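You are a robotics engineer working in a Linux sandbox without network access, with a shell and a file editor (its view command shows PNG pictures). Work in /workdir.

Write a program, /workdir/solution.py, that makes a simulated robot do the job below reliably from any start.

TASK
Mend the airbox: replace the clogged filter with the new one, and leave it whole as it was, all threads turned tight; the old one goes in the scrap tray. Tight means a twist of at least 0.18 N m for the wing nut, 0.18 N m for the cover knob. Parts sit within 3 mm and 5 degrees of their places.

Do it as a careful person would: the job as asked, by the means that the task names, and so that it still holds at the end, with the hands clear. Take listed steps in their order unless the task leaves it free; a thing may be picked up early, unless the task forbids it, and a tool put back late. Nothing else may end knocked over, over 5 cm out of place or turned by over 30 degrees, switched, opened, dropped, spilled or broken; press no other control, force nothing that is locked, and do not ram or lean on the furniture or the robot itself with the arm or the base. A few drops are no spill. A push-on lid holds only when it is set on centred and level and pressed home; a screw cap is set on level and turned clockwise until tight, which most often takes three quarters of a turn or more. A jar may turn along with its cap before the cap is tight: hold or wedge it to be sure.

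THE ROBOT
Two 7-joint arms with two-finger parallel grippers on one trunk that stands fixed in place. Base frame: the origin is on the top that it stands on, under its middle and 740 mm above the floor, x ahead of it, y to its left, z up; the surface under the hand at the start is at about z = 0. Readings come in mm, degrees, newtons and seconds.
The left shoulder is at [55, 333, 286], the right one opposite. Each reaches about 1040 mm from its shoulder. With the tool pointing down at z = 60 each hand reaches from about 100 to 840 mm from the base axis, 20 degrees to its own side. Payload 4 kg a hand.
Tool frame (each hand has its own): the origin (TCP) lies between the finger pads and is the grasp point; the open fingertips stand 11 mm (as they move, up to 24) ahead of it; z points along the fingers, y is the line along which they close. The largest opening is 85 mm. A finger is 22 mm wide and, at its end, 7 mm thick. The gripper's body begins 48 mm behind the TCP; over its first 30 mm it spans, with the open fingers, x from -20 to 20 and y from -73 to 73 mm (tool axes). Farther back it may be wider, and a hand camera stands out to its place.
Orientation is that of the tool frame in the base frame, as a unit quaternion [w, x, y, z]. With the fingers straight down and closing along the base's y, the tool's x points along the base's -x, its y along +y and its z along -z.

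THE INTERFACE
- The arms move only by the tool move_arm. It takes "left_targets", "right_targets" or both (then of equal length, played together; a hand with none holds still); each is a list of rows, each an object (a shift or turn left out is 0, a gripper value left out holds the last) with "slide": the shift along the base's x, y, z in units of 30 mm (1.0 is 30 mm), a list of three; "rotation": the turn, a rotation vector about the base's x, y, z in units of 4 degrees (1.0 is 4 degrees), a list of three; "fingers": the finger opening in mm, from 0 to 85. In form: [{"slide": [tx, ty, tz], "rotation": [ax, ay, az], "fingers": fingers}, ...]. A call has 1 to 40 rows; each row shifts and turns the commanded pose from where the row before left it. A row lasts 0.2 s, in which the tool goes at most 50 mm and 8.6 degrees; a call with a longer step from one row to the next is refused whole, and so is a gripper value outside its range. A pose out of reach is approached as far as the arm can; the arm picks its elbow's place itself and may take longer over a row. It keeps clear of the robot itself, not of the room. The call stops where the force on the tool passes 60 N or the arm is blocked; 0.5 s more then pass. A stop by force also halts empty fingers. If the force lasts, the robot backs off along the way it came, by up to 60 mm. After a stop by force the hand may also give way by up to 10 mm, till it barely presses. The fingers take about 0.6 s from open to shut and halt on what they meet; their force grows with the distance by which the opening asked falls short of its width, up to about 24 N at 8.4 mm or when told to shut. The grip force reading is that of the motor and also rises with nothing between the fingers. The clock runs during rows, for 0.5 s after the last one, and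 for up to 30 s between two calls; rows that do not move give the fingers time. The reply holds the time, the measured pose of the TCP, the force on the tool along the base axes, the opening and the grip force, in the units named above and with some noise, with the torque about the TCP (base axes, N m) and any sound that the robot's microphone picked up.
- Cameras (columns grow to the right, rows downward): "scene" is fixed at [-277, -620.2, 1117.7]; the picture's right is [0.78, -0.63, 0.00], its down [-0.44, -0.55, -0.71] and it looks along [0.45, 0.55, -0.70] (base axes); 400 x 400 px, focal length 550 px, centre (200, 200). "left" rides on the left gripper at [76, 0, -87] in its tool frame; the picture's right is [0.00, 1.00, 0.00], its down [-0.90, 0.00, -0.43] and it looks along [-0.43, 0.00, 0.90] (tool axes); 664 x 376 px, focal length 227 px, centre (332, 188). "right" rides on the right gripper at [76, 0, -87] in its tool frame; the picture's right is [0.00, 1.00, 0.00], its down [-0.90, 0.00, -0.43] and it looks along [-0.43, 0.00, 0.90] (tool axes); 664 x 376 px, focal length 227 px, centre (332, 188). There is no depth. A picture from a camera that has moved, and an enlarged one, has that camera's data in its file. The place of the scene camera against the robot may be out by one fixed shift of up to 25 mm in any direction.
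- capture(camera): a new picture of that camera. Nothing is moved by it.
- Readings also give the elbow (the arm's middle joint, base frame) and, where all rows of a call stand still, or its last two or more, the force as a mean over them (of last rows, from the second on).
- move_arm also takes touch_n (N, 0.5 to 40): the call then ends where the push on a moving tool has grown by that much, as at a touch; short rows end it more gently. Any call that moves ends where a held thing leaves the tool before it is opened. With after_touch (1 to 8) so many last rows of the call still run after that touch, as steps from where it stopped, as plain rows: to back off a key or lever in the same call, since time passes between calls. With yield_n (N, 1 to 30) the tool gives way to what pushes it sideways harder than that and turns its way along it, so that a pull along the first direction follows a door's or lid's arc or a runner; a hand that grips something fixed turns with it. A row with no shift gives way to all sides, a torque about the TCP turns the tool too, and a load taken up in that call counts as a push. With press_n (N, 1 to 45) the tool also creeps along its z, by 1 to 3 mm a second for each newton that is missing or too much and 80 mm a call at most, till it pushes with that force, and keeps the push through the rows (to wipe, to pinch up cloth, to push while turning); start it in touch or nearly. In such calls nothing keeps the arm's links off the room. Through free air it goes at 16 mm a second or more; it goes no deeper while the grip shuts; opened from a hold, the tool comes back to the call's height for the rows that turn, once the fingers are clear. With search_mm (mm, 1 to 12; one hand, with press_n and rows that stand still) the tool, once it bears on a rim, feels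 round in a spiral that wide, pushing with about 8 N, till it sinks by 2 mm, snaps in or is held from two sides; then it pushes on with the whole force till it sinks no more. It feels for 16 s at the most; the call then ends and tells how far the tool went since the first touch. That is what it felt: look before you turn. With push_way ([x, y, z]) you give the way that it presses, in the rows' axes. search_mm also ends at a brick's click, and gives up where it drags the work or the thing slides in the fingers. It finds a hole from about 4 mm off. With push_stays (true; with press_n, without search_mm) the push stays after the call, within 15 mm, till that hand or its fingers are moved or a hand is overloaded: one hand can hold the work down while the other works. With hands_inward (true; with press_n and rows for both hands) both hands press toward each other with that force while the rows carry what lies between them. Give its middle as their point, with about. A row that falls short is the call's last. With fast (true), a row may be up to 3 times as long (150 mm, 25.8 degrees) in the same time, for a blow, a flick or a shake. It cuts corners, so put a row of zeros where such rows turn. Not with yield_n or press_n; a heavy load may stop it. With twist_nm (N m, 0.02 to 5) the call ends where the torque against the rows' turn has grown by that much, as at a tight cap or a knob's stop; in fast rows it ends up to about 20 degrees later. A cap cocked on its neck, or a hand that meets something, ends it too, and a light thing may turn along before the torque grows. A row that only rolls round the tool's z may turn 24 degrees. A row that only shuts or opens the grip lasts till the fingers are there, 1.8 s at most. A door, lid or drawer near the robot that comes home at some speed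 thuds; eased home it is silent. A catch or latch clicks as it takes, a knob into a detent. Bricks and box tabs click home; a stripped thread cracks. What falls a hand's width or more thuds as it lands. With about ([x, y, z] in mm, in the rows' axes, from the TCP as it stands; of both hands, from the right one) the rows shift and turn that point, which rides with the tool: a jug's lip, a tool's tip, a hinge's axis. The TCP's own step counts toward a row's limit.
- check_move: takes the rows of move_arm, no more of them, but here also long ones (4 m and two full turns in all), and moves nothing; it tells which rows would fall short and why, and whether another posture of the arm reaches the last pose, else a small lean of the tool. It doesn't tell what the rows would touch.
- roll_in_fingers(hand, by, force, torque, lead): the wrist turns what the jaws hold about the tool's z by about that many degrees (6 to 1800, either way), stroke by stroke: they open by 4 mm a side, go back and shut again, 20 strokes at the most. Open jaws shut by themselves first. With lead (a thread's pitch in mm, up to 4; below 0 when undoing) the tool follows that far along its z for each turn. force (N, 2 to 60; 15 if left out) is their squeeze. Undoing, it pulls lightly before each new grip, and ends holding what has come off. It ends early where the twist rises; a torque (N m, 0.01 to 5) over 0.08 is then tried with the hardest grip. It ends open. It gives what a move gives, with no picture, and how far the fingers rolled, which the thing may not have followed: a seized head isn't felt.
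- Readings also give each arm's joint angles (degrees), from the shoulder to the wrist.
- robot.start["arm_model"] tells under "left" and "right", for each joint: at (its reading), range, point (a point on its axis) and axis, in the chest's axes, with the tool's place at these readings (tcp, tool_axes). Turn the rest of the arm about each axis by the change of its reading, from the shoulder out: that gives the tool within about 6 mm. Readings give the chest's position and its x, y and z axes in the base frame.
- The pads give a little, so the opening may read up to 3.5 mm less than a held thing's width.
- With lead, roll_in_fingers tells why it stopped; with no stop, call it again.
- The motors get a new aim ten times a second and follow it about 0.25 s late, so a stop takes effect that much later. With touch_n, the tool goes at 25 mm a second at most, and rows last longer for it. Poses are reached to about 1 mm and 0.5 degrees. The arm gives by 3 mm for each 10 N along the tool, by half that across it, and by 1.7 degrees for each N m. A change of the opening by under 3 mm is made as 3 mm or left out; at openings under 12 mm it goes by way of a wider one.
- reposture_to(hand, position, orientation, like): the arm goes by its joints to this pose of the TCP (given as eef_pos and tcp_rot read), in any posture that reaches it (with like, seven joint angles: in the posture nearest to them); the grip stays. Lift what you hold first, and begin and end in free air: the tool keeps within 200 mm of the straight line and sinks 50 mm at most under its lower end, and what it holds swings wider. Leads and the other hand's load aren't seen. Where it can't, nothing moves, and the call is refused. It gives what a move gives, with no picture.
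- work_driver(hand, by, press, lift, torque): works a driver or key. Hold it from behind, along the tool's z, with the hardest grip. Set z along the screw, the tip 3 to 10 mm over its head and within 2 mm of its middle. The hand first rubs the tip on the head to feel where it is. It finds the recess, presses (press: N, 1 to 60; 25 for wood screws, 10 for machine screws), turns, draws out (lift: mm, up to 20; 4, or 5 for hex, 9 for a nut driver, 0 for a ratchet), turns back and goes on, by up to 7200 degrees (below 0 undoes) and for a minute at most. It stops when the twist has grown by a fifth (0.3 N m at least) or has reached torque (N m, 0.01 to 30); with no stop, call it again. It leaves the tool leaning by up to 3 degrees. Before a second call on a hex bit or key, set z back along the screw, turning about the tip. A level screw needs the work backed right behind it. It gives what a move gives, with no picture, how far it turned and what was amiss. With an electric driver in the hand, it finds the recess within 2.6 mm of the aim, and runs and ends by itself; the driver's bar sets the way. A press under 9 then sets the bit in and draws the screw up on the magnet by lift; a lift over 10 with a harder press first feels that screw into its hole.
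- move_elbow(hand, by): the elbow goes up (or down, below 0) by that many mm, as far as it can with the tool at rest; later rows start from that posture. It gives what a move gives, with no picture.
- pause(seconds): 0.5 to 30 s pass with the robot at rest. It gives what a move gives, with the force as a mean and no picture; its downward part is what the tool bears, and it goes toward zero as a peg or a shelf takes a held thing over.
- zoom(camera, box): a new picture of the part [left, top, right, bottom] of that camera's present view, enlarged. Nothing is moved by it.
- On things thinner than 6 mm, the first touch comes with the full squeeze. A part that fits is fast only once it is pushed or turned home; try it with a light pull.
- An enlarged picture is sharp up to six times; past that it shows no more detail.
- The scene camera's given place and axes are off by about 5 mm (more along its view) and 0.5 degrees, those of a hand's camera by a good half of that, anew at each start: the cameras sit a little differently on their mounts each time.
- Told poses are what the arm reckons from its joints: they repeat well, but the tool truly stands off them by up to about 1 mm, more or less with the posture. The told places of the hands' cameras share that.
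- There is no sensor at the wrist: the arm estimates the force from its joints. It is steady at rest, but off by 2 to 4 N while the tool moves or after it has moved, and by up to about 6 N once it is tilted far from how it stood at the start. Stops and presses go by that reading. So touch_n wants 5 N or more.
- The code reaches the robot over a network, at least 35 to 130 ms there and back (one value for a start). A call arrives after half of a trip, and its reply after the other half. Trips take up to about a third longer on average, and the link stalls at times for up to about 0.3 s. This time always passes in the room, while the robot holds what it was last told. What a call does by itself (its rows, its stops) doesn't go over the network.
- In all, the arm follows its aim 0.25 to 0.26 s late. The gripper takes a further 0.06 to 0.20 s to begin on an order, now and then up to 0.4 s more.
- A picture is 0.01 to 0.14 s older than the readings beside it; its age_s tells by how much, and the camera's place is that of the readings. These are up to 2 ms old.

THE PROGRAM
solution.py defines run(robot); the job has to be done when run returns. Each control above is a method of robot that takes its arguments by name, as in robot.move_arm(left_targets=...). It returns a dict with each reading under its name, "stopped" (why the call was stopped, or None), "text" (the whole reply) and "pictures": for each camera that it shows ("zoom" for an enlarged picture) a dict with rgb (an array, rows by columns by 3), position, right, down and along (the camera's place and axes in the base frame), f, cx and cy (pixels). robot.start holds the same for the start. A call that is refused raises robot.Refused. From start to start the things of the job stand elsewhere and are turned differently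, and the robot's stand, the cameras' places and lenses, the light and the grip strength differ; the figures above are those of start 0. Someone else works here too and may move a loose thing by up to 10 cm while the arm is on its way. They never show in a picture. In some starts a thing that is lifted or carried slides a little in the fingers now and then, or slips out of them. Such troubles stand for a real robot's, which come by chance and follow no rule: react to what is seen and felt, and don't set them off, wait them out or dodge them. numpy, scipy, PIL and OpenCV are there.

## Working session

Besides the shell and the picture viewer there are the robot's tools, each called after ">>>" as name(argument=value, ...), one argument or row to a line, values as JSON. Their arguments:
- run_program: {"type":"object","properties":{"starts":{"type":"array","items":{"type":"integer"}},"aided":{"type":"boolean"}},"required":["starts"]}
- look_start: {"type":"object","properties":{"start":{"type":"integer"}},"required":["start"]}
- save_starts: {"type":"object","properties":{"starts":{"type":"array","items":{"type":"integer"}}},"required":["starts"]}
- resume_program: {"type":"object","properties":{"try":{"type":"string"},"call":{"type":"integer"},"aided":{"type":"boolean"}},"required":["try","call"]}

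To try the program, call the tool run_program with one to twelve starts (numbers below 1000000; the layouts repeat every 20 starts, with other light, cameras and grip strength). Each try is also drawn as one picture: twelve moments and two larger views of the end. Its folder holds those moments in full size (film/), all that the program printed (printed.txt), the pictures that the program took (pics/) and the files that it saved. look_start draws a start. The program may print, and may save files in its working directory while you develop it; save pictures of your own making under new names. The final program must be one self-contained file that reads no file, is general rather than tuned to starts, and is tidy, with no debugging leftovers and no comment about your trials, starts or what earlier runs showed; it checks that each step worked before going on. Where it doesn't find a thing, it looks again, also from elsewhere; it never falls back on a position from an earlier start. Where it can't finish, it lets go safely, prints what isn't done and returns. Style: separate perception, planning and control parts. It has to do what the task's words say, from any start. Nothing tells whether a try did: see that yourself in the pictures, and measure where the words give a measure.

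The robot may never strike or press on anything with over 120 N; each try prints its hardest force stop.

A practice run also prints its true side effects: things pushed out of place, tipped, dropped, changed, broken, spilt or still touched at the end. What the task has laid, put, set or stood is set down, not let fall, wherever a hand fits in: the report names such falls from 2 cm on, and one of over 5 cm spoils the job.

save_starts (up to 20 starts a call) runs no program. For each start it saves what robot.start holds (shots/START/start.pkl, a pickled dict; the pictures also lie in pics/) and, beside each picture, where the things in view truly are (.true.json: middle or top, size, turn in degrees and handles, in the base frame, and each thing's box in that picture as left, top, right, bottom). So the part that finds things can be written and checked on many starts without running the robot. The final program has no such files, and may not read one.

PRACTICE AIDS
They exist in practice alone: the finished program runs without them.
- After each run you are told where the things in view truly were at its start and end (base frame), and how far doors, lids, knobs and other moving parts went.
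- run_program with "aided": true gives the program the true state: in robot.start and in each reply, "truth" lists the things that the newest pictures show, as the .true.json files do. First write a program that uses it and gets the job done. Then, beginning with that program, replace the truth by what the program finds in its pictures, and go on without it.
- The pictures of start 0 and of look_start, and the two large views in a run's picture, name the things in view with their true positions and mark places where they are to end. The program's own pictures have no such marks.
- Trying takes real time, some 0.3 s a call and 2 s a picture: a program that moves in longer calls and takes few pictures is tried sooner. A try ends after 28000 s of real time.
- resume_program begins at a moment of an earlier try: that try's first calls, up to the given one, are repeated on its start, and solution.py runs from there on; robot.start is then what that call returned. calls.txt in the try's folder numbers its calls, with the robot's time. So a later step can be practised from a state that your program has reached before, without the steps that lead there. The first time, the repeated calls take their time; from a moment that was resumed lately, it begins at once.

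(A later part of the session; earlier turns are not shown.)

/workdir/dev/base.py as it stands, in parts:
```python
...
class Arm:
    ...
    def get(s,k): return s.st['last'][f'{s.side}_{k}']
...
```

```bash
cd /workdir; ls runs/012_start1; cat runs/012_start5/printed.txt; cat runs/012_start6/printed.txt; cat dev/m.py
```

```text
cal0.pkl
cal0.png
cal1.pkl
cal1.png
cal2.pkl
cal2.png
cal3.pkl
cal3.png
calls.txt
f0.pkl
f0.png
f1.pkl
f1.png
f2.pkl
f2.png
f3.pkl
f3.png
f4.pkl
f4.png
f5.pkl
f5.png
film
film.png
h0.pkl
h0.png
h1.pkl
h1.png
h2.pkl
h2.png
h3.pkl
h3.png
h4.pkl
h4.png
h5.pkl
h5.png
pics
printed.txt
solution.py
sv_l.pkl
sv_l.png
sv_m.pkl
sv_m.png
sv_r.pkl
sv_r.png
 left t 4.7 p [403.9, 479.2, 420.0] q [0.0, -0.001, 1.0, 0.0] F [0.4, 0.4, 0.9] M [0.06, 0.09, 0.03] w 85.1 g 0.1 J [-7.2, 8.3, 20.2, 77.1, -2.9, 95.1, -153.2] stop None
 left t 5.9 p [329.6, 399.8, 420.4] q [-0.084, 0.002, 0.996, 0.001] F [0.6, 0.9, 0.7] M [-0.08, 0.28, 0.01] w 85.1 g 0.0 J [1.4, 1.7, 14.5, 84.8, 1.9, 102.9, -166.4] stop None
 right t 5.9 p [300.8, -259.1, 419.4] q [-0.089, -0.001, 0.996, -0.002] F [0.1, 0.7, -0.1] M [-0.35, -0.04, 0.05] w 85.1 g 0.1 J [24.5, -1.7, 10.6, 88.4, -2.0, 103.1, 165.9] stop None
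 right t 12.3 p [250.3, 150.1, 201.5] q [0.0, -0.071, 0.998, 0.003] F [0.7, 0.0, -0.9] M [0.0, 0.17, 0.04] w 85.1 g 0.0 J [66.2, 33.0, -3.2, 81.2, 1.8, 65.6, 118.5] stop None
 right t 15.4 p [250.7, 150.0, 199.4] q [-0.002, 0.653, 0.757, -0.003] F [1.0, -0.4, 0.2] M [-0.07, 0.2, 0.05] w 85.1 g 0.1 J [79.7, 33.9, 19.6, 81.3, -12.0, 67.1, 39.9] stop None
 right t 18.4 p [249.1, 150.3, 200.1] q [0.0, 0.997, 0.074, -0.003] F [-0.3, -0.1, 0.6] M [0.15, -0.03, 0.04] w 85.1 g 0.1 J [92.3, 37.3, 42.0, 82.1, -25.7, 70.6, -39.0] stop None
 right t 21.5 p [250.5, 150.3, 199.5] q [0.004, 0.757, -0.653, -0.001] F [0.1, 0.7, -0.2] M [-0.15, 0.07, 0.19] w 85.1 g 0.1 J [101.6, 44.9, 63.8, 82.2, -40.5, 78.2, -117.7] stop None
filter [243. 462.  25.]
 left t 34.6 p [243.3, 462.6, 326.1] q [0.082, 0.919, 0.297, -0.245] F [2.2, 1.2, 1.0] M [0.06, 0.22, 0.06] w 85.1 g 0.0 J [-1.9, 13.2, 42.9, 98.9, -4.0, 101.0, 10.9] stop None
seen {'name': 'new filter', 'centre': [243.0, 462.0, 25.0], 'size': [58.0, 58.0, 50.0], 'yaw': 7.0, 'tilt': 0, 'foot_top_z': [0.0, 50.0]}
grip 39.3 [243.0, 462.4, 50.2] yaw -144.0 F [1.6, -0.2, 1.2] M [0.18, 0.16, -0.03] w 58.0 J [-12.9, 32.8, -21.3, 25.5] 
carried 43.1 [243.8, 462.4, 90.0] yaw -144.1 F [2.3, 0.7, 1.5] M [0.09, 0.16, -0.05] w 58.0 J [-10.9, 35.5, -17.7, 23.2] 
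held (array([ -0.8,  -0.4, -25. ]), 0)
down 45.8 [243.3, 462.1, 49.9] yaw -144.2 F [2.5, -0.1, 2.1] M [0.22, 0.21, -0.02] w 58.0 J [-13.1, 32.5, -21.1, 25.4] stopped in row 10 (left hand): the force on the tool changed by as much as was asked; the commanded pose now lies on the row's line, as far along as the tool got
seen {'name': 'new filter', 'centre': [243.0, 462.0, 25.0], 'size': [58.0, 58.0, 50.0], 'yaw': 7.0, 'tilt': 0, 'foot_top_z': [0.0, 50.0]}
grip 51.1 [242.5, 461.7, 49.9] yaw -144.2 F [1.3, 0.7, 1.1] M [0.1, 0.06, -0.04] w 58.0 J [-13.2, 32.3, -21.0, 25.3] 
carried 52.3 [242.6, 462.2, 138.2] yaw -144.0 F [0.1, -0.3, 0.2] M [0.17, -0.01, -0.02] w 3.2 J [-9.3, 37.0, -13.1, 19.3] stopped in row 4 (left hand): the held thing left the tool; the commanded pose is now the measured one
   said: ["left joints allow a turn about the tool's z of: [260.0, -260.0]", 'stopped in row 4 (left hand): the held thing left the tool; the commanded pose is now the measured one'] stopped in row 4 (left hand): the held thing left the tool; the commanded pose is now the measured one
held (array([   1.4,    4.8, -113.2]), 0)
seen {'name': 'new filter', 'centre': [244.0, 467.0, 25.0], 'size': [58.0, 58.0, 50.0], 'yaw': 12.0, 'tilt': 0, 'foot_top_z': [0.0, 50.0]}
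grip 60.0 [243.7, 466.7, 49.4] yaw -144.0 F [1.6, 0.7, 1.2] M [0.03, 0.15, -0.1] w 57.6 J [-14.5, 31.4, -20.1, 24.7] 
carried 63.9 [243.2, 466.6, 89.6] yaw -144.0 F [1.7, 0.9, -1.1] M [-0.07, 0.25, 0.07] w 57.6 J [-12.5, 34.0, -16.8, 22.4] 
held (array([ -0.2,  -0.6, -24.6]), 0)
down 66.6 [243.3, 466.5, 49.5] yaw -144.0 F [1.2, 0.6, 0.6] M [-0.04, 0.16, 0.13] w 57.6 J [-14.7, 31.1, -20.0, 24.5] stopped in row 10 (left hand): the force on the tool changed by as much as was asked; the commanded pose now lies on the row's line, as far along as the tool got
seen {'name': 'new filter', 'centre': [244.0, 467.0, 25.0], 'size': [58.0, 58.0, 50.0], 'yaw': 12.0, 'tilt': 0, 'foot_top_z': [0.0, 50.0]}
grip 71.4 [243.6, 466.8, 49.0] yaw -144.0 F [1.7, 2.7, 0.0] M [-0.27, 0.1, 0.18] w 57.6 J [-14.6, 31.2, -20.0, 24.5] 
carried 75.1 [243.0, 466.6, 88.8] yaw -143.9 F [1.4, 1.8, 0.6] M [0.01, 0.13, 0.13] w 57.6 J [-13.4, 32.7, -16.2, 21.6] 
held (array([  1. ,   0.4, -23.8]), 0)
down 77.8 [243.5, 466.6, 49.1] yaw -144.0 F [0.1, 0.9, 1.4] M [0.11, 0.03, 0.23] w 57.6 J [-14.7, 31.0, -19.9, 24.4] stopped in row 10 (left hand): the force on the tool changed by as much as was asked; the commanded pose now lies on the row's line, as far along as the tool got
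seen {'name': 'new filter', 'centre': [244.0, 467.0, 25.0], 'size': [58.0, 58.0, 50.0], 'yaw': 12.0, 'tilt': 0, 'foot_top_z': [0.0, 50.0]}
grip 83.0 [243.2, 467.5, 50.0] yaw -143.9 F [2.8, 1.0, 0.8] M [-0.02, 0.39, -0.05] w 57.6 J [-14.7, 31.1, -19.7, 24.3] 
carried 86.7 [244.2, 467.4, 89.3] yaw -143.8 F [2.6, 2.0, 0.4] M [-0.02, 0.34, -0.02] w 57.6 J [-13.3, 32.7, -16.1, 21.4] 
held (array([ -0.2,  -0.4, -25.3]), 0)
down 89.4 [244.0, 467.2, 49.8] yaw -143.9 F [2.3, 1.2, 0.6] M [-0.04, 0.39, 0.04] w 57.6 J [-14.7, 31.0, -19.7, 24.2] stopped in row 10 (left hand): the force on the tool changed by as much as was asked; the commanded pose now lies on the row's line, as far along as the tool got
seen {'name': 'new filter', 'centre': [244.0, 467.0, 25.0], 'size': [58.0, 58.0, 50.0], 'yaw': 12.0, 'tilt': 0, 'foot_top_z': [0.0, 50.0]}
grip 94.3 [244.2, 467.0, 49.6] yaw -144.1 F [1.4, 0.0, 0.4] M [-0.03, 0.14, 0.06] w 57.6 J [-15.4, 29.9, -19.1, 23.5] 
carried 98.1 [244.2, 466.9, 89.2] yaw -144.1 F [1.9, 0.7, 0.6] M [0.06, 0.0, -0.05] w 57.6 J [-13.2, 32.9, -16.2, 21.8] 
held (array([ -0.2,   0.1, -24.2]), 0)
down 100.8 [244.6, 467.3, 49.7] yaw -144.1 F [2.2, 0.8, 2.7] M [0.2, 0.11, -0.15] w 57.6 J [-15.2, 30.2, -19.3, 23.7] stopped in row 10 (left hand): the force on the tool changed by as much as was asked; the commanded pose now lies on the row's line, as far along as the tool got
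 left t 4.9 p [352.0, 495.1, 420.0] q [0.001, 0.001, 1.0, 0.0] F [1.6, -1.1, 0.0] M [0.26, 0.18, -0.14] w 85.1 g 0.1 J [-8.7, 2.5, 22.5, 83.4, -1.0, 94.2, -148.8] stop None
 left t 6.2 p [329.9, 399.9, 419.8] q [-0.09, -0.001, 0.996, 0.0] F [1.2, 1.6, -0.3] M [-0.22, 0.15, 0.06] w 85.1 g 0.0 J [0.9, 2.2, 14.1, 84.5, 1.8, 103.3, -166.6] stop None
 right t 6.2 p [300.4, -259.7, 419.6] q [-0.086, -0.003, 0.996, 0.0] F [0.4, 0.1, -0.6] M [0.16, 0.05, 0.07] w 85.1 g 0.0 J [25.8, -2.0, 12.1, 88.6, -2.0, 103.0, 166.2] stop None
 right t 13.0 p [283.0, 212.3, 201.1] q [0.004, -0.067, 0.998, 0.003] F [0.1, 0.6, -0.7] M [-0.16, -0.11, 0.04] w 85.1 g 0.2 J [67.3, 42.0, -0.6, 64.2, 0.6, 73.3, 119.7] stop None
 right t 16.3 p [282.9, 211.8, 198.5] q [-0.003, 0.659, 0.752, 0.001] F [-0.3, 0.7, -0.4] M [-0.19, -0.05, 0.09] w 85.1 g 0.1 J [77.5, 43.0, 21.0, 64.7, -14.9, 74.6, 39.7] stop None
 right t 19.6 p [283.1, 212.1, 200.7] q [0.003, 0.998, 0.066, -0.002] F [-0.2, 0.1, -0.4] M [-0.07, 0.02, 0.09] w 85.1 g 0.0 J [85.9, 46.2, 40.2, 64.1, -28.3, 79.1, -42.0] stop None
 right t 22.8 p [283.1, 212.1, 198.5] q [-0.001, 0.755, -0.656, 0.003] F [-0.5, 0.5, -0.6] M [-0.15, -0.2, 0.19] w 85.1 g 0.1 J [93.3, 51.7, 60.2, 65.2, -42.9, 84.5, -123.1] stop None
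filter [362. 444.  25.]
 left t 33.2 p [361.9, 444.2, 324.0] q [-0.002, 0.569, 0.822, -0.001] F [1.2, -0.4, 1.1] M [0.08, 0.14, -0.03] w 85.1 g 0.0 J [-4.7, 2.0, 16.8, 101.4, -0.4, 76.8, -89.0] stop None
seen {'name': 'new filter', 'centre': [362.0, 444.0, 25.0], 'size': [58.0, 58.0, 50.0], 'yaw': 11.0, 'tilt': 0, 'foot_top_z': [0.0, 50.0]}
grip 37.9 [361.6, 443.3, 50.5] yaw -69.4 F [1.6, 1.5, -0.3] M [-0.24, 0.27, -0.07] w 57.6 J [-12.1, 11.5, -14.7, -74.8] 
carried 41.8 [362.0, 443.5, 89.7] yaw -69.4 F [1.6, 0.4, -0.6] M [-0.03, 0.3, 0.05] w 57.6 J [-8.0, 16.3, -12.6, -76.6] 
held (array([  0. ,  -0.5, -25.7]), 0)
down 44.7 [361.8, 443.6, 50.4] yaw -69.4 F [0.3, 1.2, 0.9] M [-0.1, 0.14, 0.08] w 57.6 J [-11.0, 12.9, -16.4, -73.2] stopped in row 10 (left hand): the force on the tool changed by as much as was asked; the commanded pose now lies on the row's line, as far along as the tool got
seen {'name': 'new filter', 'centre': [362.0, 443.0, 25.0], 'size': [58.0, 58.0, 50.0], 'yaw': 12.0, 'tilt': 0, 'foot_top_z': [0.0, 50.0]}
grip 50.2 [362.2, 443.6, 49.4] yaw -69.0 F [1.5, 0.7, 1.4] M [-0.17, 0.23, 0.09] w 57.6 J [-10.8, 13.6, -18.2, -71.5] 
carried 52.8 [362.7, 468.8, 200.4] yaw -69.1 F [2.1, 0.9, 0.2] M [-0.01, 0.21, 0.02] w 0.0 J [-4.4, 24.4, -6.0, -79.0] stopped in row 8 (left hand): the held thing left the tool; the commanded pose is now the measured one
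   said: ["left joints allow a turn about the tool's z of: [270.0, -170.0]", 'heard: thud', 'stopped in row 8 (left hand): the held thing left the tool; the commanded pose is now the measured one'] stopped in row 8 (left hand): the held thing left the tool; the commanded pose is now the measured one
held (array([  -2.7,  -27.8, -175.4]), 0)
seen {'name': 'new filter', 'centre': [360.0, 441.0, 25.0], 'size': [58.0, 58.0, 50.0], 'yaw': 16.0, 'tilt': 0, 'foot_top_z': [0.0, 50.0]}
grip 61.3 [359.7, 441.2, 50.4] yaw -69.6 F [1.3, 0.0, 1.1] M [0.11, 0.2, 0.06] w 57.6 J [-9.9, 14.5, -19.8, -69.5] 
carried 65.1 [359.5, 440.5, 89.6] yaw -69.6 F [0.7, 0.1, 0.6] M [-0.02, 0.05, 0.02] w 57.6 J [-5.0, 20.2, -16.4, -72.5] 
held (array([ -0.5,  -0.5, -25.6]), 0)
down 67.7 [360.5, 441.2, 55.3] yaw -69.6 F [1.6, 1.2, 0.4] M [-0.16, 0.32, 0.01] w 57.6 J [-8.5, 16.3, -20.6, -68.6] stopped in row 9 (left hand): the force on the tool changed by as much as was asked; the commanded pose now lies on the row's line, as far along as the tool got
seen {'name': 'new filter', 'centre': [360.0, 441.0, 25.0], 'size': [58.0, 58.0, 50.0], 'yaw': 13.0, 'tilt': 0, 'foot_top_z': [0.0, 50.0]}
grip 73.0 [360.1, 440.7, 49.4] yaw -69.6 F [2.1, -0.5, -1.1] M [0.01, 0.34, 0.06] w 57.6 J [-7.4, 17.2, -21.7, -67.8] 
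carried 76.8 [360.2, 441.0, 88.8] yaw -69.6 F [0.8, 1.2, 0.0] M [-0.18, 0.23, 0.01] w 57.6 J [-2.8, 23.0, -17.9, -71.0] 
held (array([ -0.2,   1. , -23.8]), 0)
down 79.6 [361.0, 440.8, 49.4] yaw -69.6 F [1.1, 1.1, 1.5] M [-0.16, 0.24, 0.03] w 57.6 J [-6.8, 18.0, -23.0, -66.6] stopped in row 10 (left hand): the force on the tool changed by as much as was asked; the commanded pose now lies on the row's line, as far along as the tool got
seen {'name': 'new filter', 'centre': [360.0, 441.0, 25.0], 'size': [58.0, 58.0, 50.0], 'yaw': 13.0, 'tilt': 0, 'foot_top_z': [0.0, 50.0]}
grip 84.9 [360.1, 440.6, 50.1] yaw -69.5 F [1.8, -0.3, 1.5] M [0.02, 0.27, -0.11] w 57.6 J [-5.7, 19.5, -24.0, -65.6] 
carried 88.7 [360.3, 441.0, 89.4] yaw -69.4 F [1.1, -0.1, -0.5] M [0.09, 0.21, 0.03] w 57.6 J [-0.9, 25.4, -19.4, -69.5] 
held (array([ -0.3,   0. , -24.4]), 0)
down 91.5 [360.6, 440.6, 50.1] yaw -69.5 F [-0.3, -0.1, 0.7] M [0.01, -0.01, -0.03] w 57.6 J [-5.2, 20.1, -25.0, -64.7] stopped in row 10 (left hand): the force on the tool changed by as much as was asked; the commanded pose now lies on the row's line, as far along as the tool got
seen {'name': 'new filter', 'centre': [360.0, 441.0, 25.0], 'size': [58.0, 58.0, 50.0], 'yaw': 13.0, 'tilt': 0, 'foot_top_z': [0.0, 50.0]}
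grip 96.8 [359.9, 441.0, 49.7] yaw -69.0 F [-0.3, 1.9, 1.0] M [-0.21, 0.03, -0.09] w 57.6 J [-4.9, 20.7, -26.7, -63.2] 
carried 100.6 [360.0, 440.9, 89.3] yaw -69.0 F [2.0, 0.8, -0.5] M [-0.13, 0.28, 0.05] w 57.6 J [0.4, 27.4, -21.5, -67.6] 
held (array([  0. ,  -0.9, -24.3]), 0)
down 103.3 [360.3, 440.8, 49.7] yaw -69.0 F [2.2, -0.5, -0.7] M [0.16, 0.33, -0.03] w 57.6 J [-4.4, 21.5, -27.6, -62.2] stopped in row 10 (left hand): the force on the tool changed by as much as was asked; the commanded pose now lies on the row's line, as far along as the tool got
#!/usr/bin/env python3
# montage: m.py dir cols name...   (rotated 180 so that up is up)
import sys,cv2,numpy as np,glob,os
d,c=sys.argv[1],int(sys.argv[2])
fs=[]
for n in sys.argv[3:]:
    fs+=sorted(glob.glob(f'{d}/{n}.png'))
ims=[]
for f in fs:
    im=cv2.imread(f)
    if not os.environ.get('NOFLIP'): im=np.ascontiguousarray(im[::-1,::-1])
    if os.environ.get('SQ'):
        h,w=im.shape[:2]; im=np.ascontiguousarray(im[:,(w-h)//2:(w+h)//2]) if w>h else im
    s=float(os.environ.get('S',1))
    if s!=1: im=cv2.resize(im,None,fx=s,fy=s,interpolation=cv2.INTER_AREA if s<1 else cv2.INTER_CUBIC)
    cv2.putText(im,os.path.basename(f)[:-4],(4,14),0,0.5,(0,255,0),1); ims.append(im)
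H=max(i.shape[0] for i in ims); W=max(i.shape[1] for i in ims)
out=np.zeros((H*((len(ims)+c-1)//c),W*c,3),np.uint8)
for k,i in enumerate(ims): out[k//c*H:k//c*H+i.shape[0],k%c*W:k%c*W+i.shape[1]]=i
cv2.imwrite('/workdir/dev/v.png',out); print(out.shape)
```

```bash
cd /workdir; S=0.6 python3 dev/m.py runs 4 '012_start*/sv_m'; cp dev/v.png dev/v2.png; SQ=1 S=0.7 python3 dev/m.py runs 6 '012_start*/cal0' '012_start*/cal2'; grep -h "^ *- \|side eff" -r runs/012_start6/*.txt | head
```

```text
(678, 1592, 3)
(1052, 1578, 3)
```

View /workdir/dev/v2.png

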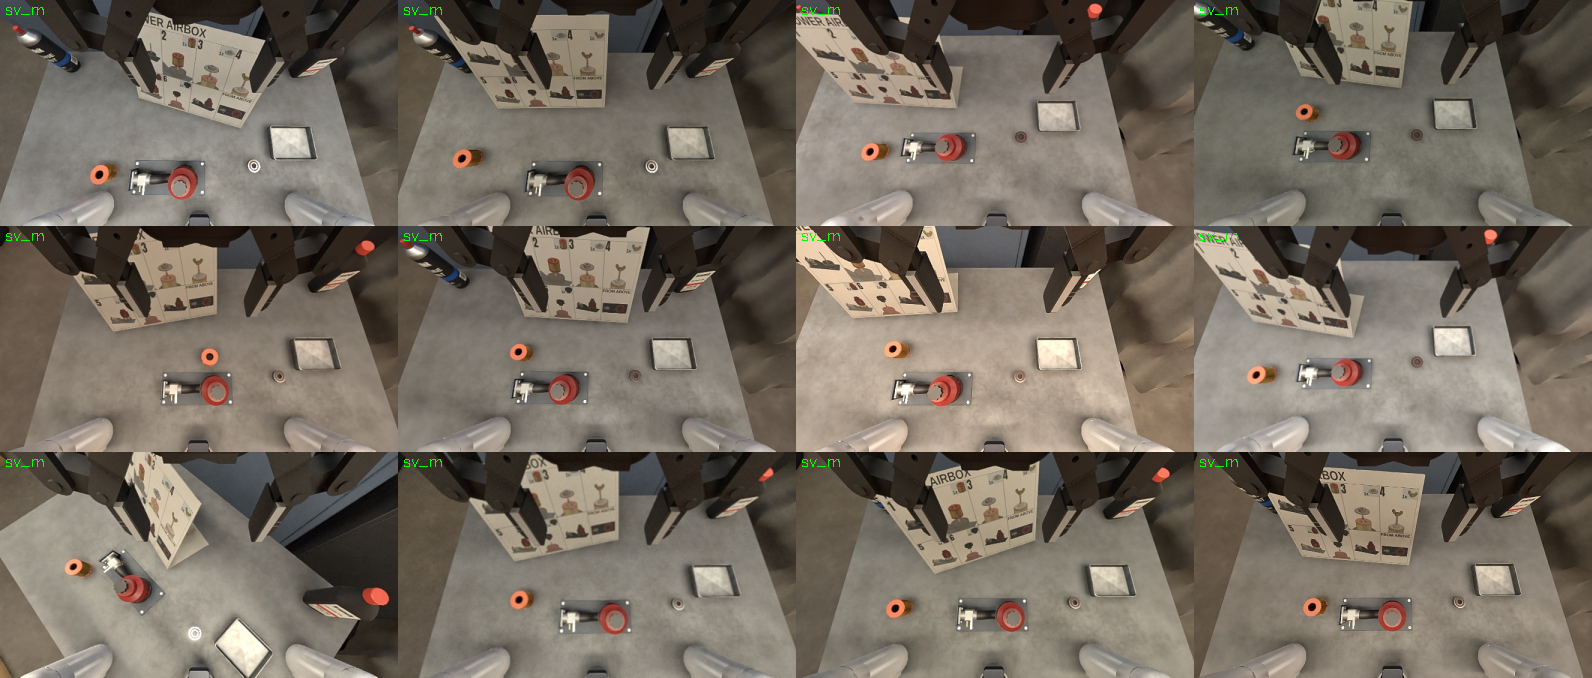

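View /workdir/dev/v.png

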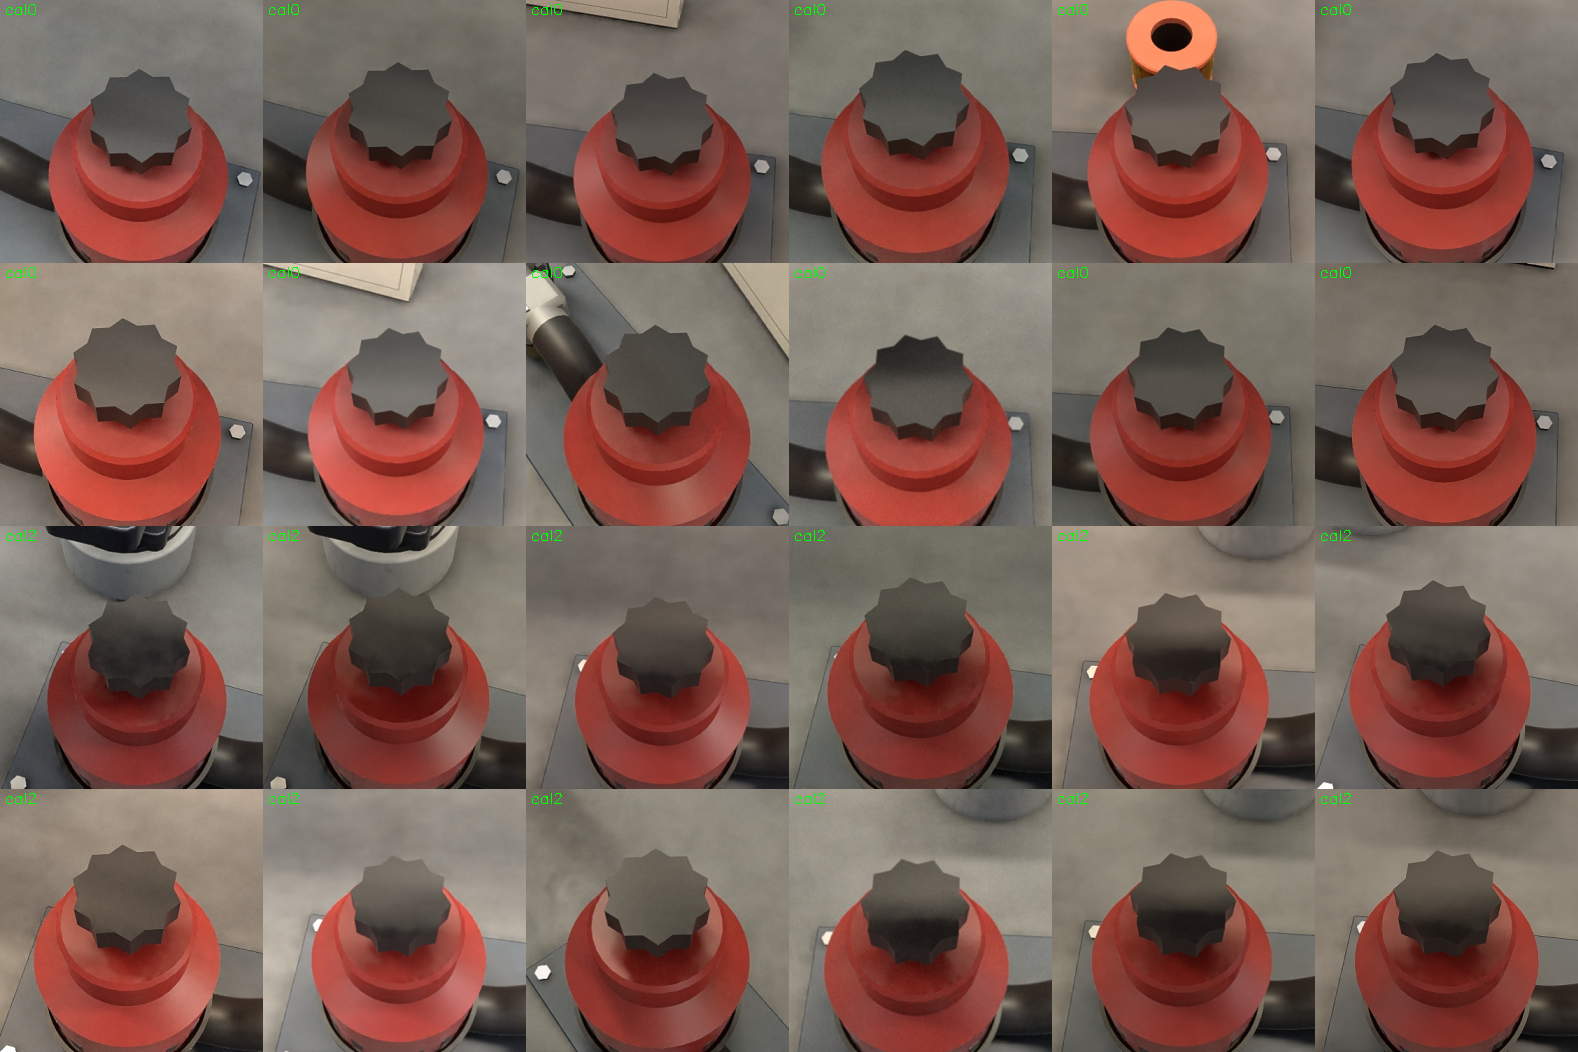

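```bash
cd /workdir; for d in runs/00[2-9]* runs/01[01]*; do echo $d; ls $d | grep png | tr '\n' ' '; echo; done; python3 - <<'E'
import json,glob,collections
S=collections.defaultdict(set)
for f in glob.glob('shots/*/pics/*.true.json'):
    d=json.load(open(f))
    d=d if isinstance(d,list) else d.get('things',d)
    for t in d:
        if isinstance(t,dict) and 'size' in t: S[t['name']].add(tuple(t['size']))
for k,v in S.items(): print(k,v)
E
```

```text
runs/002_start0
box0.png box1.png box2.png box2z.png film.png leaf.png leafz0.png leafz1.png leafz2.png leafz3.png 
runs/003_start0
film.png knob_top.png side0.png side1.png side2_0.png side2_1.png side2_2.png side2_3.png 
runs/004_start0
film.png side2_0.png side3.png side4.png 
runs/005_start0
film.png 
runs/006_start0
a_mast.png a_mast2.png a_obs.png b_side.png film.png 
runs/007_start0
a_covertop.png a_obs.png b_covergrip.png c_side.png d_side.png e_top.png f_full.png film.png 
runs/008_start0
a_open.png b_grip.png c_rolled.png d_off.png e_held.png e_stud.png f_nut.png film.png g_ret.png h_held.png i_ret.png j_old.png k_tray.png l_base.png 
runs/009_start0
a_new.png b_newheld.png c_newon.png d_ret.png e_reton.png f_nut.png film.png g_nut.png h_nut.png 
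runs/010_start0
film.png h_nut.png 
runs/011_start0
a_cover.png b_hole.png c_hole1.8.png c_hole2.5.png film.png 
new filter {(58.0, 58.0, 50.0)}
airbox cover {(82.0, 82.0, 88.0)}
cover knob {(36.0, 35.0, 23.0)}
scrap tray {(150.0, 120.0, 30.0), (140.0, 110.0)}
leaflet {(420.0, 193.0, 265.0)}
ball bearing {(42.0, 42.0, 14.0)}
spray can {(66.0, 66.0, 196.0)}
oil bottle {(100.0, 58.0, 203.0)}
```

```bash
cd /workdir; SQ=1 python3 dev/m.py runs 4 '007_start0/[a-e]*' '008_start0/[a-l]_*' ; cp dev/v.png dev/v2.png;  SQ=1 python3 dev/m.py runs 4 '009_start0/[a-h]_*' '011_start0/[a-c]_*'
```

```text
(1880, 1504, 3)
(1128, 1504, 3)
```

View /workdir/dev/v2.png

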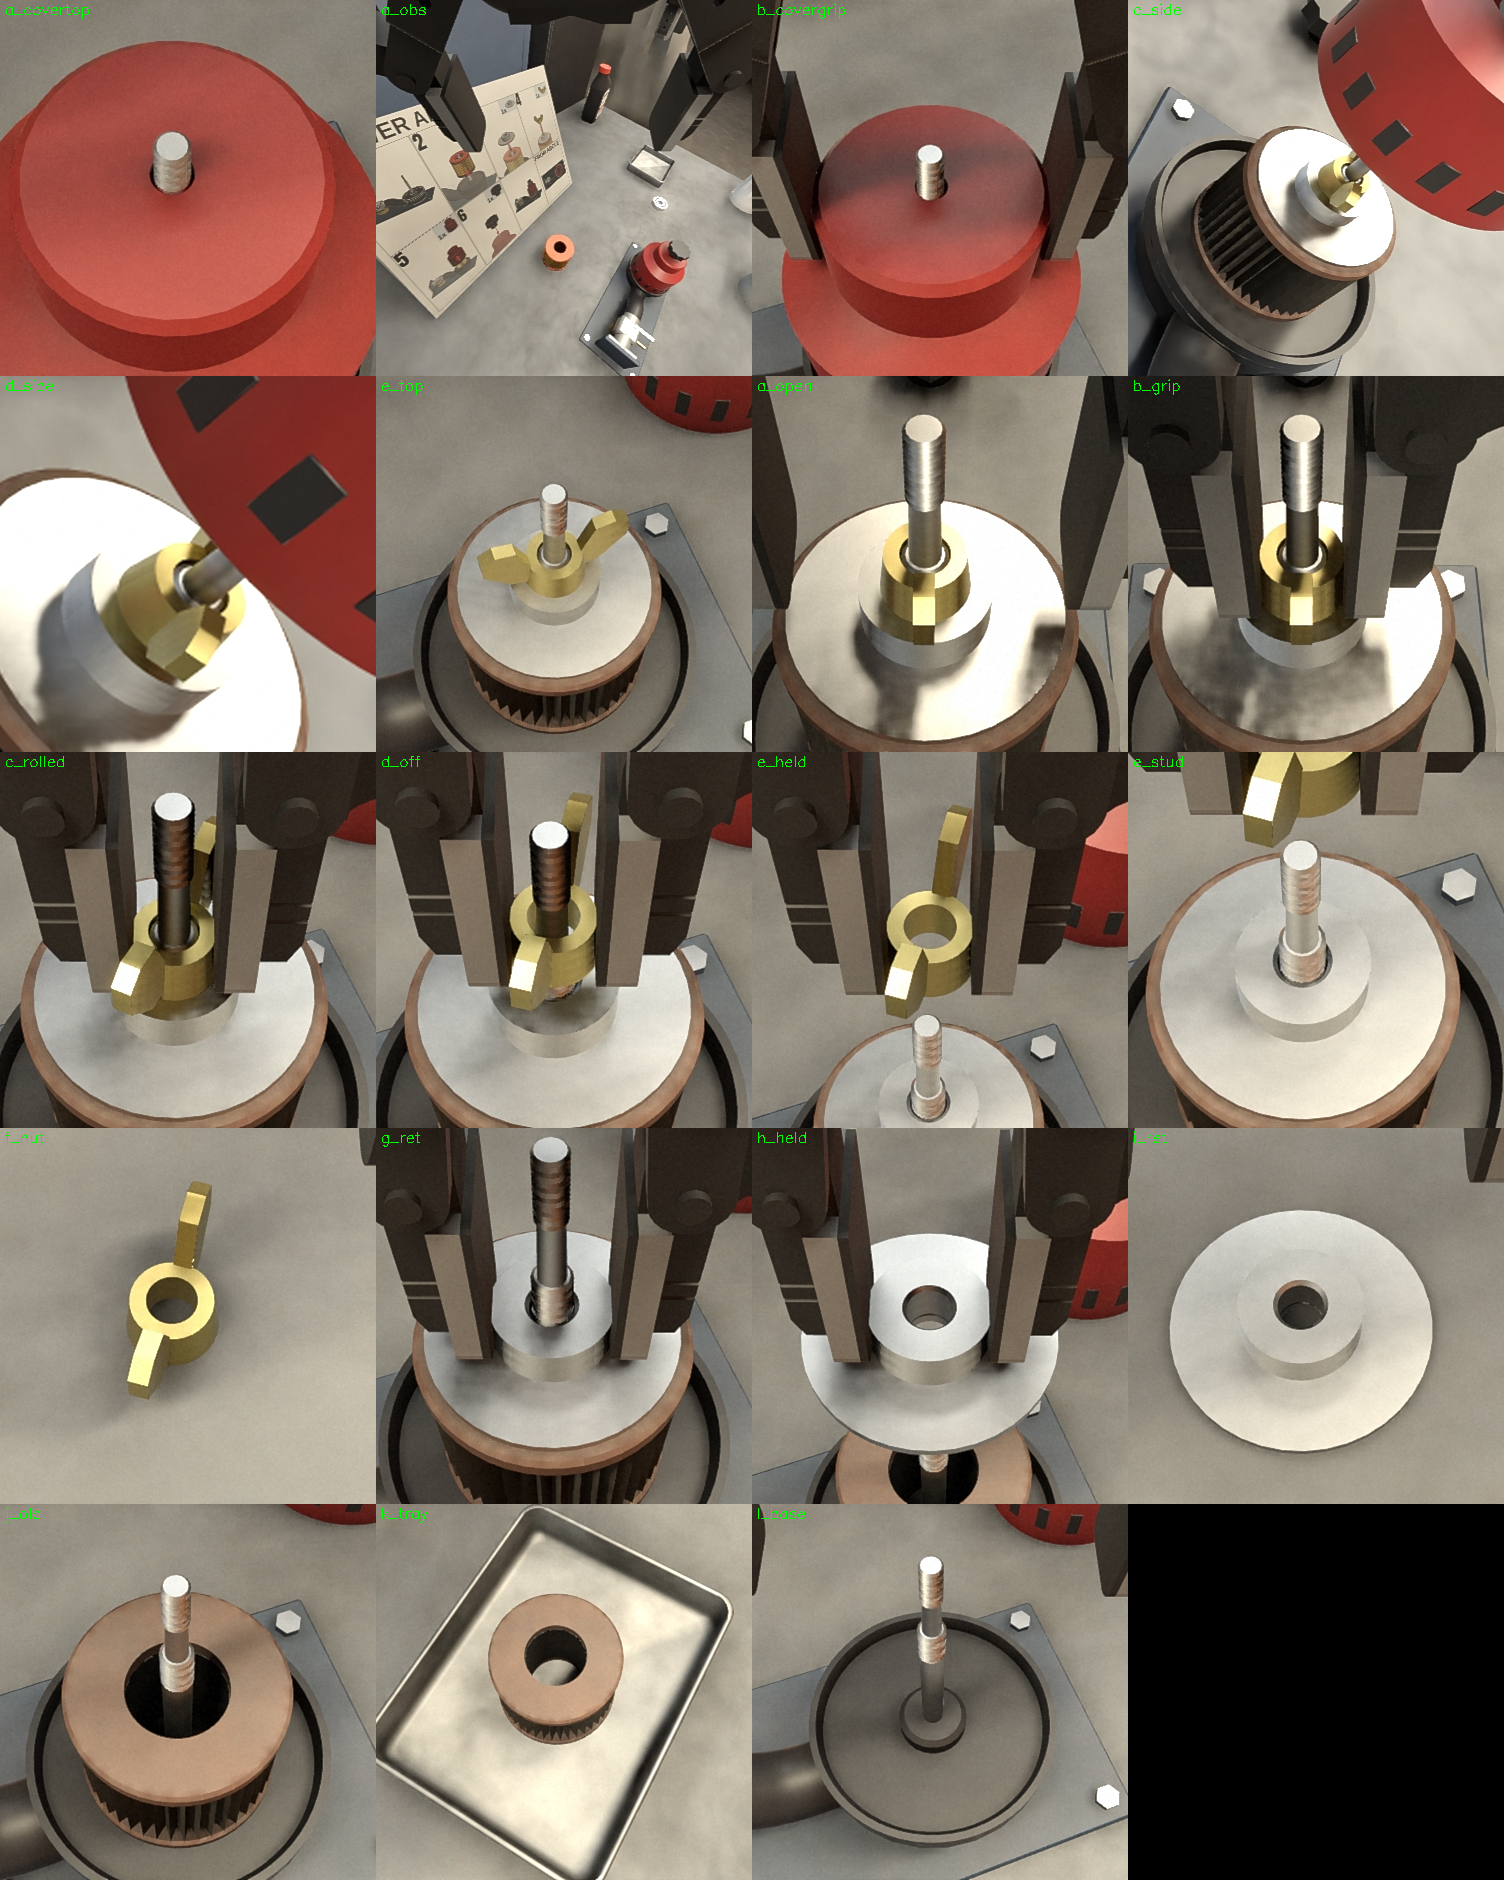

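View /workdir/dev/v.png

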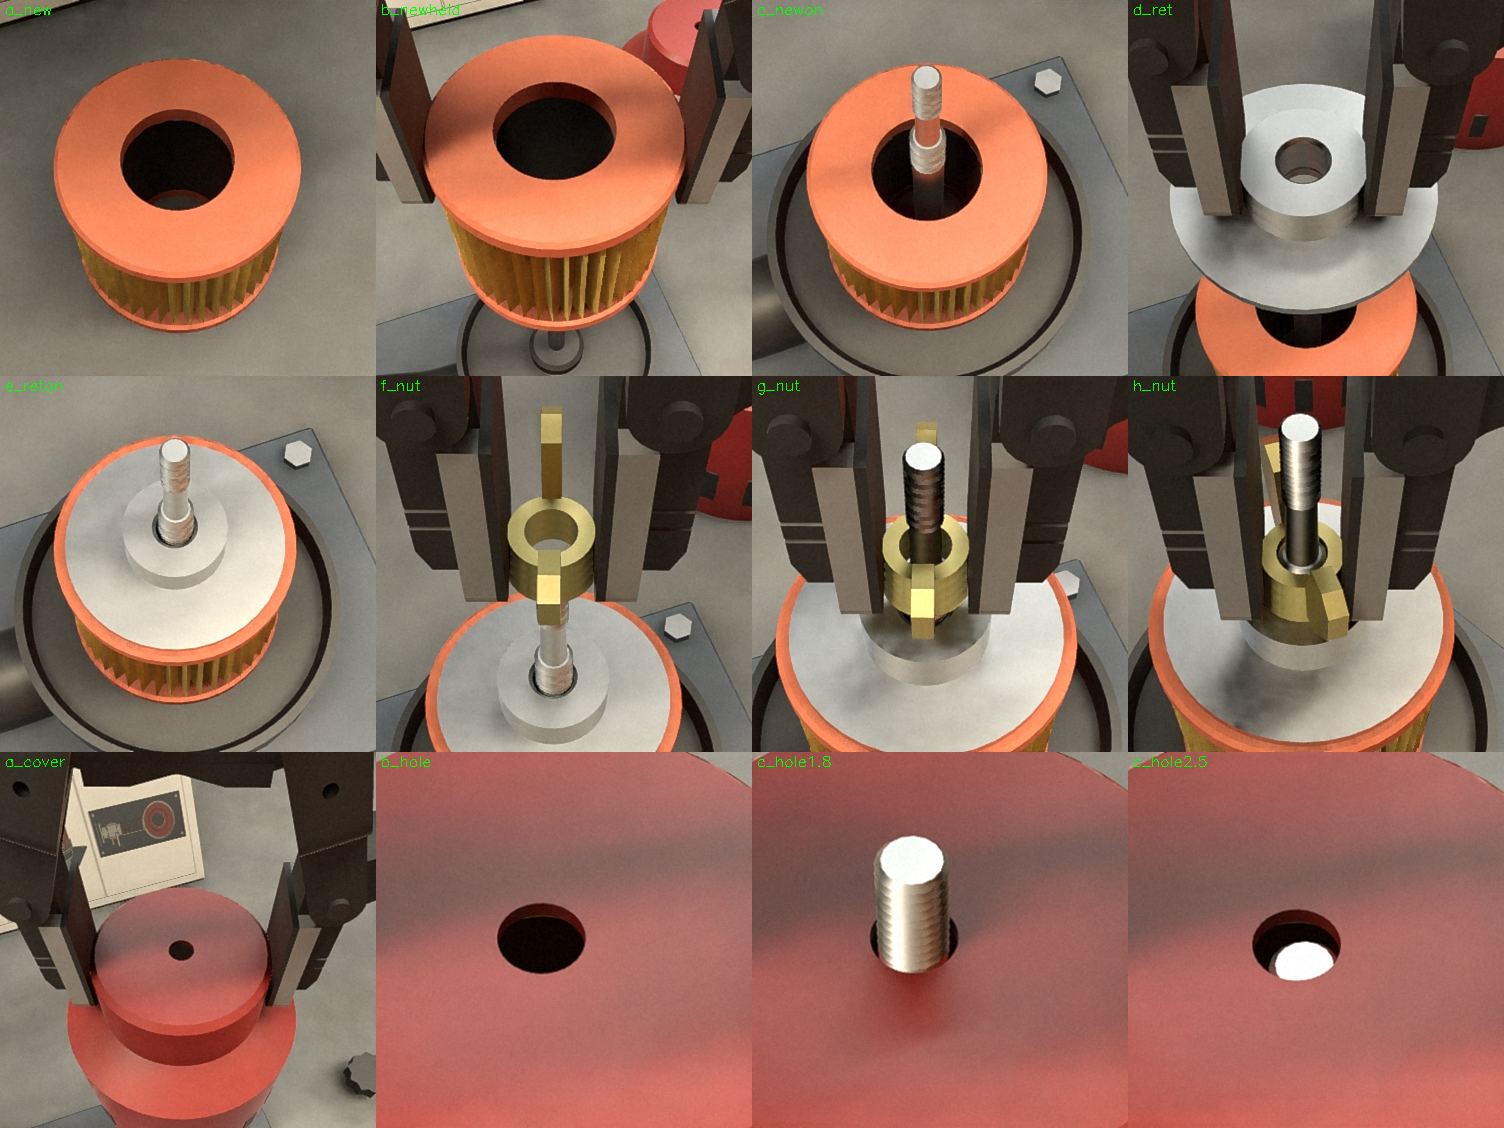

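```bash
cd /workdir; SQ=1 python3 dev/m.py runs 4 '003_start0/side*' '004_start0/side[34]*' '006_start0/b_side' '002_start0/leafz*' ; python3 - <<'E'
import pickle
d=pickle.load(open('runs/012_start1/cal0.pkl','rb'))
for k,v in d.items(): print(k,v)
d=pickle.load(open('runs/008_start0/f_nut.pkl','rb')); print({k:v for k,v in d.items() if k!='rgb'})
s=pickle.load(open('shots/3/start.pkl','rb')); print(s.keys()); print(s['arm_model']['right']); print(s['text'][:1500])
for i in range(0,20,3):
    s=pickle.load(open(f'shots/{i}/start.pkl','rb')); print([(k,round(v['f'],1),v['cx'],v['cy']) for k,v in s['pictures'].items()])
E
```

```text
(1504, 1504, 3)
position [ 77.2  27.9 285.6]
right [-0.2925  0.9562 -0.0015]
down [0.8624 0.2645 0.4316]
along [ 0.4132  0.125  -0.9021]
f 651.6
cx 333.4
cy 183.7
age_s 0.04
p [149.7  50.  199.5]
R [[-0.95619118 -0.2927341   0.00227394]
 [-0.2927381   0.95619118 -0.00168195]
 [-0.00168195 -0.00227394 -0.999996  ]]
side right
w 85.2
truth [{'name': 'new filter', 'centre': [165.0, 319.0, 25.0], 'size': [58.0, 58.0, 50.0], 'yaw': -180.0, 'tilt': 0, 'foot_top_z': [0.0, 50.0]}, {'name': 'airbox cover', 'centre': [150.0, 50.0, 80.0], 'size': [82.0, 82.0, 88.0], 'yaw': -90.0, 'tilt': 0, 'foot_top_z': [36.0, 124.0]}, {'name': 'cover knob', 'centre': [150.0, 50.0, 136.0], 'size': [36.0, 35.0, 23.0], 'yaw': -90.0, 'tilt': 0, 'foot_top_z': [124.0, 147.0]}, {'name': 'scrap tray', 'top': [270.0, -330.0, 4.0], 'size': [140.0, 110.0], 'yaw': -90.0}, {'name': 'ball bearing', 'centre': [190.0, -190.0, 7.0], 'size': [42.0, 42.0, 14.0], 'yaw': -85.0, 'tilt': 0, 'foot_top_z': [0.0, 14.0]}, {'name': 'leaflet', 'centre': [476.0, 17.0, 133.0], 'size': [420.0, 193.0, 265.0], 'yaw': -107.0, 'tilt': 0, 'foot_top_z': [0.0, 265.0]}, {'name': 'scrap tray', 'centre': [270.0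, -330.0, 15.0], 'size': [150.0, 120.0, 30.0], 'yaw': -90.0, 'tilt': 0, 'foot_top_z': [0.0, 30.0]}, {'name': 'spray can', 'centre': [590.0, 550.0, 98.0], 'size': [66.0, 66.0, 196.0], 'yaw': -100.0, 'tilt': 0, 'foot_top_z': [0.0, 196.0]}]
J [67.8, 18.7, -11.5, 105.8, 4.5, 56.0, 115.8]
{'position': array([ 78.7,  55.3, 172.6]), 'right': array([0.3465, 0.9381, 0.0016]), 'down': array([ 0.8465, -0.3133,  0.4304]), 'along': array([ 0.4042, -0.1478, -0.9027]), 'f': 1123.1, 'cx': 332.0, 'cy': 202.8, 'age_s': 0.025}
dict_keys(['stopped', 'text', 'time_s', 'left_eef_pos', 'left_tcp_rot', 'left_contact_force', 'left_moment', 'left_width', 'left_grasp_force', 'left_joint angles', 'left_elbow', 'right_eef_pos', 'right_tcp_rot', 'right_contact_force', 'right_moment', 'right_width', 'right_grasp_force', 'right_joint angles', 'right_elbow', 'chest position', 'chest axes', 'pictures', 'arm_model'])
{'at': [43.82, 17.71, -0.55, 68.24, 0.21, 94.05, 135.65], 'range': [[-175.0, 175.0], [-126.0, 126.0], [-175.0, 175.0], [2.0, 145.0], [-175.0, 175.0], [-117.0, 117.0], [-175.0, 175.0]], 'point': [[60.0, -330.0, -128.3], [63.7, -333.9, 0.0], [114.3, -294.2, 200.4], [156.0, -245.3, 400.9], [300.3, -95.5, 415.6], [375.8, -21.5, 423.1], [375.7, -21.5, 255.6]], 'axis': [[0.0, 0.0, 1.0], [-0.6924, 0.7216, 0.0], [-0.2195, -0.2106, -0.9526], [-0.6989, 0.7152, 0.0029], [-0.7136, -0.697, -0.0706], [-0.6987, 0.7154, -0.0008], [-0.0005, 0.0006, 1.0]], 'slides': [False, False, False, False, False, False, False], 'tcp': [375.8, -21.6, 113.6], 'tool_axes': [[-1.0, 0.0004, -0.0005], [0.0004, 1.0, -0.0006], [0.0005, -0.0006, -1.0]]}
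time_s: 0.0
left_eef_pos: [371.1, 271.1, 386.9]
left_tcp_rot: [0.0, 0.0, 1.0, 0.0]
left_contact_force: [-0.2, 0.2, 0.0]
left_moment: [-0.02, -0.03, 0.0]
left_width: 85.1
left_grasp_force: 0.0
left_joint angles: [109.4, -19.1, 75.9, 93.1, 18.5, 91.6, 146.2]
left_elbow: [114.1, 451.0, 685.0]
right_eef_pos: [375.7, -21.7, 399.4]
right_tcp_rot: [0.0, 0.0, 1.0, 0.0]
right_contact_force: [-0.1, 0.4, -0.2]
right_moment: [-0.04, -0.02, 0.01]
right_width: 85.1
right_grasp_force: 0.1
right_joint angles: [43.8, 17.7, -0.5, 68.2, 0.2, 94.1, 135.7]
right_elbow: [156.0, -244.9, 687.0]
chest position: [0.0, -0.0, 285.7]
chest axes: [[1.0, 0.0, 0.0], [0.0, 1.0, 0.0], [0.0, 0.0, 1.0]]
[('scene', 549.5, 200.0, 200.0), ('right', 227.0, 332.0, 188.0), ('left', 227.0, 332.0, 188.0)]
[('scene', 399.5, 200.0, 200.0), ('right', 227.0, 332.0, 188.0), ('left', 227.0, 332.0, 188.0)]
[('scene', 421.4, 200.0, 200.0), ('right', 227.0, 332.0, 188.0), ('left', 227.0, 332.0, 188.0)]
[('scene', 411.4, 200.0, 200.0), ('right', 227.0, 332.0, 188.0), ('left', 227.0, 332.0, 188.0)]
[('scene', 549.5, 200.0, 200.0), ('right', 227.0, 332.0, 188.0), ('left', 227.0, 332.0, 188.0)]
[('scene', 411.9, 200.0, 200.0), ('right', 227.0, 332.0, 188.0), ('left', 227.0, 332.0, 188.0)]
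[('scene', 549.5, 200.0, 200.0), ('right', 227.0, 332.0, 188.0), ('left', 227.0, 332.0, 188.0)]
```

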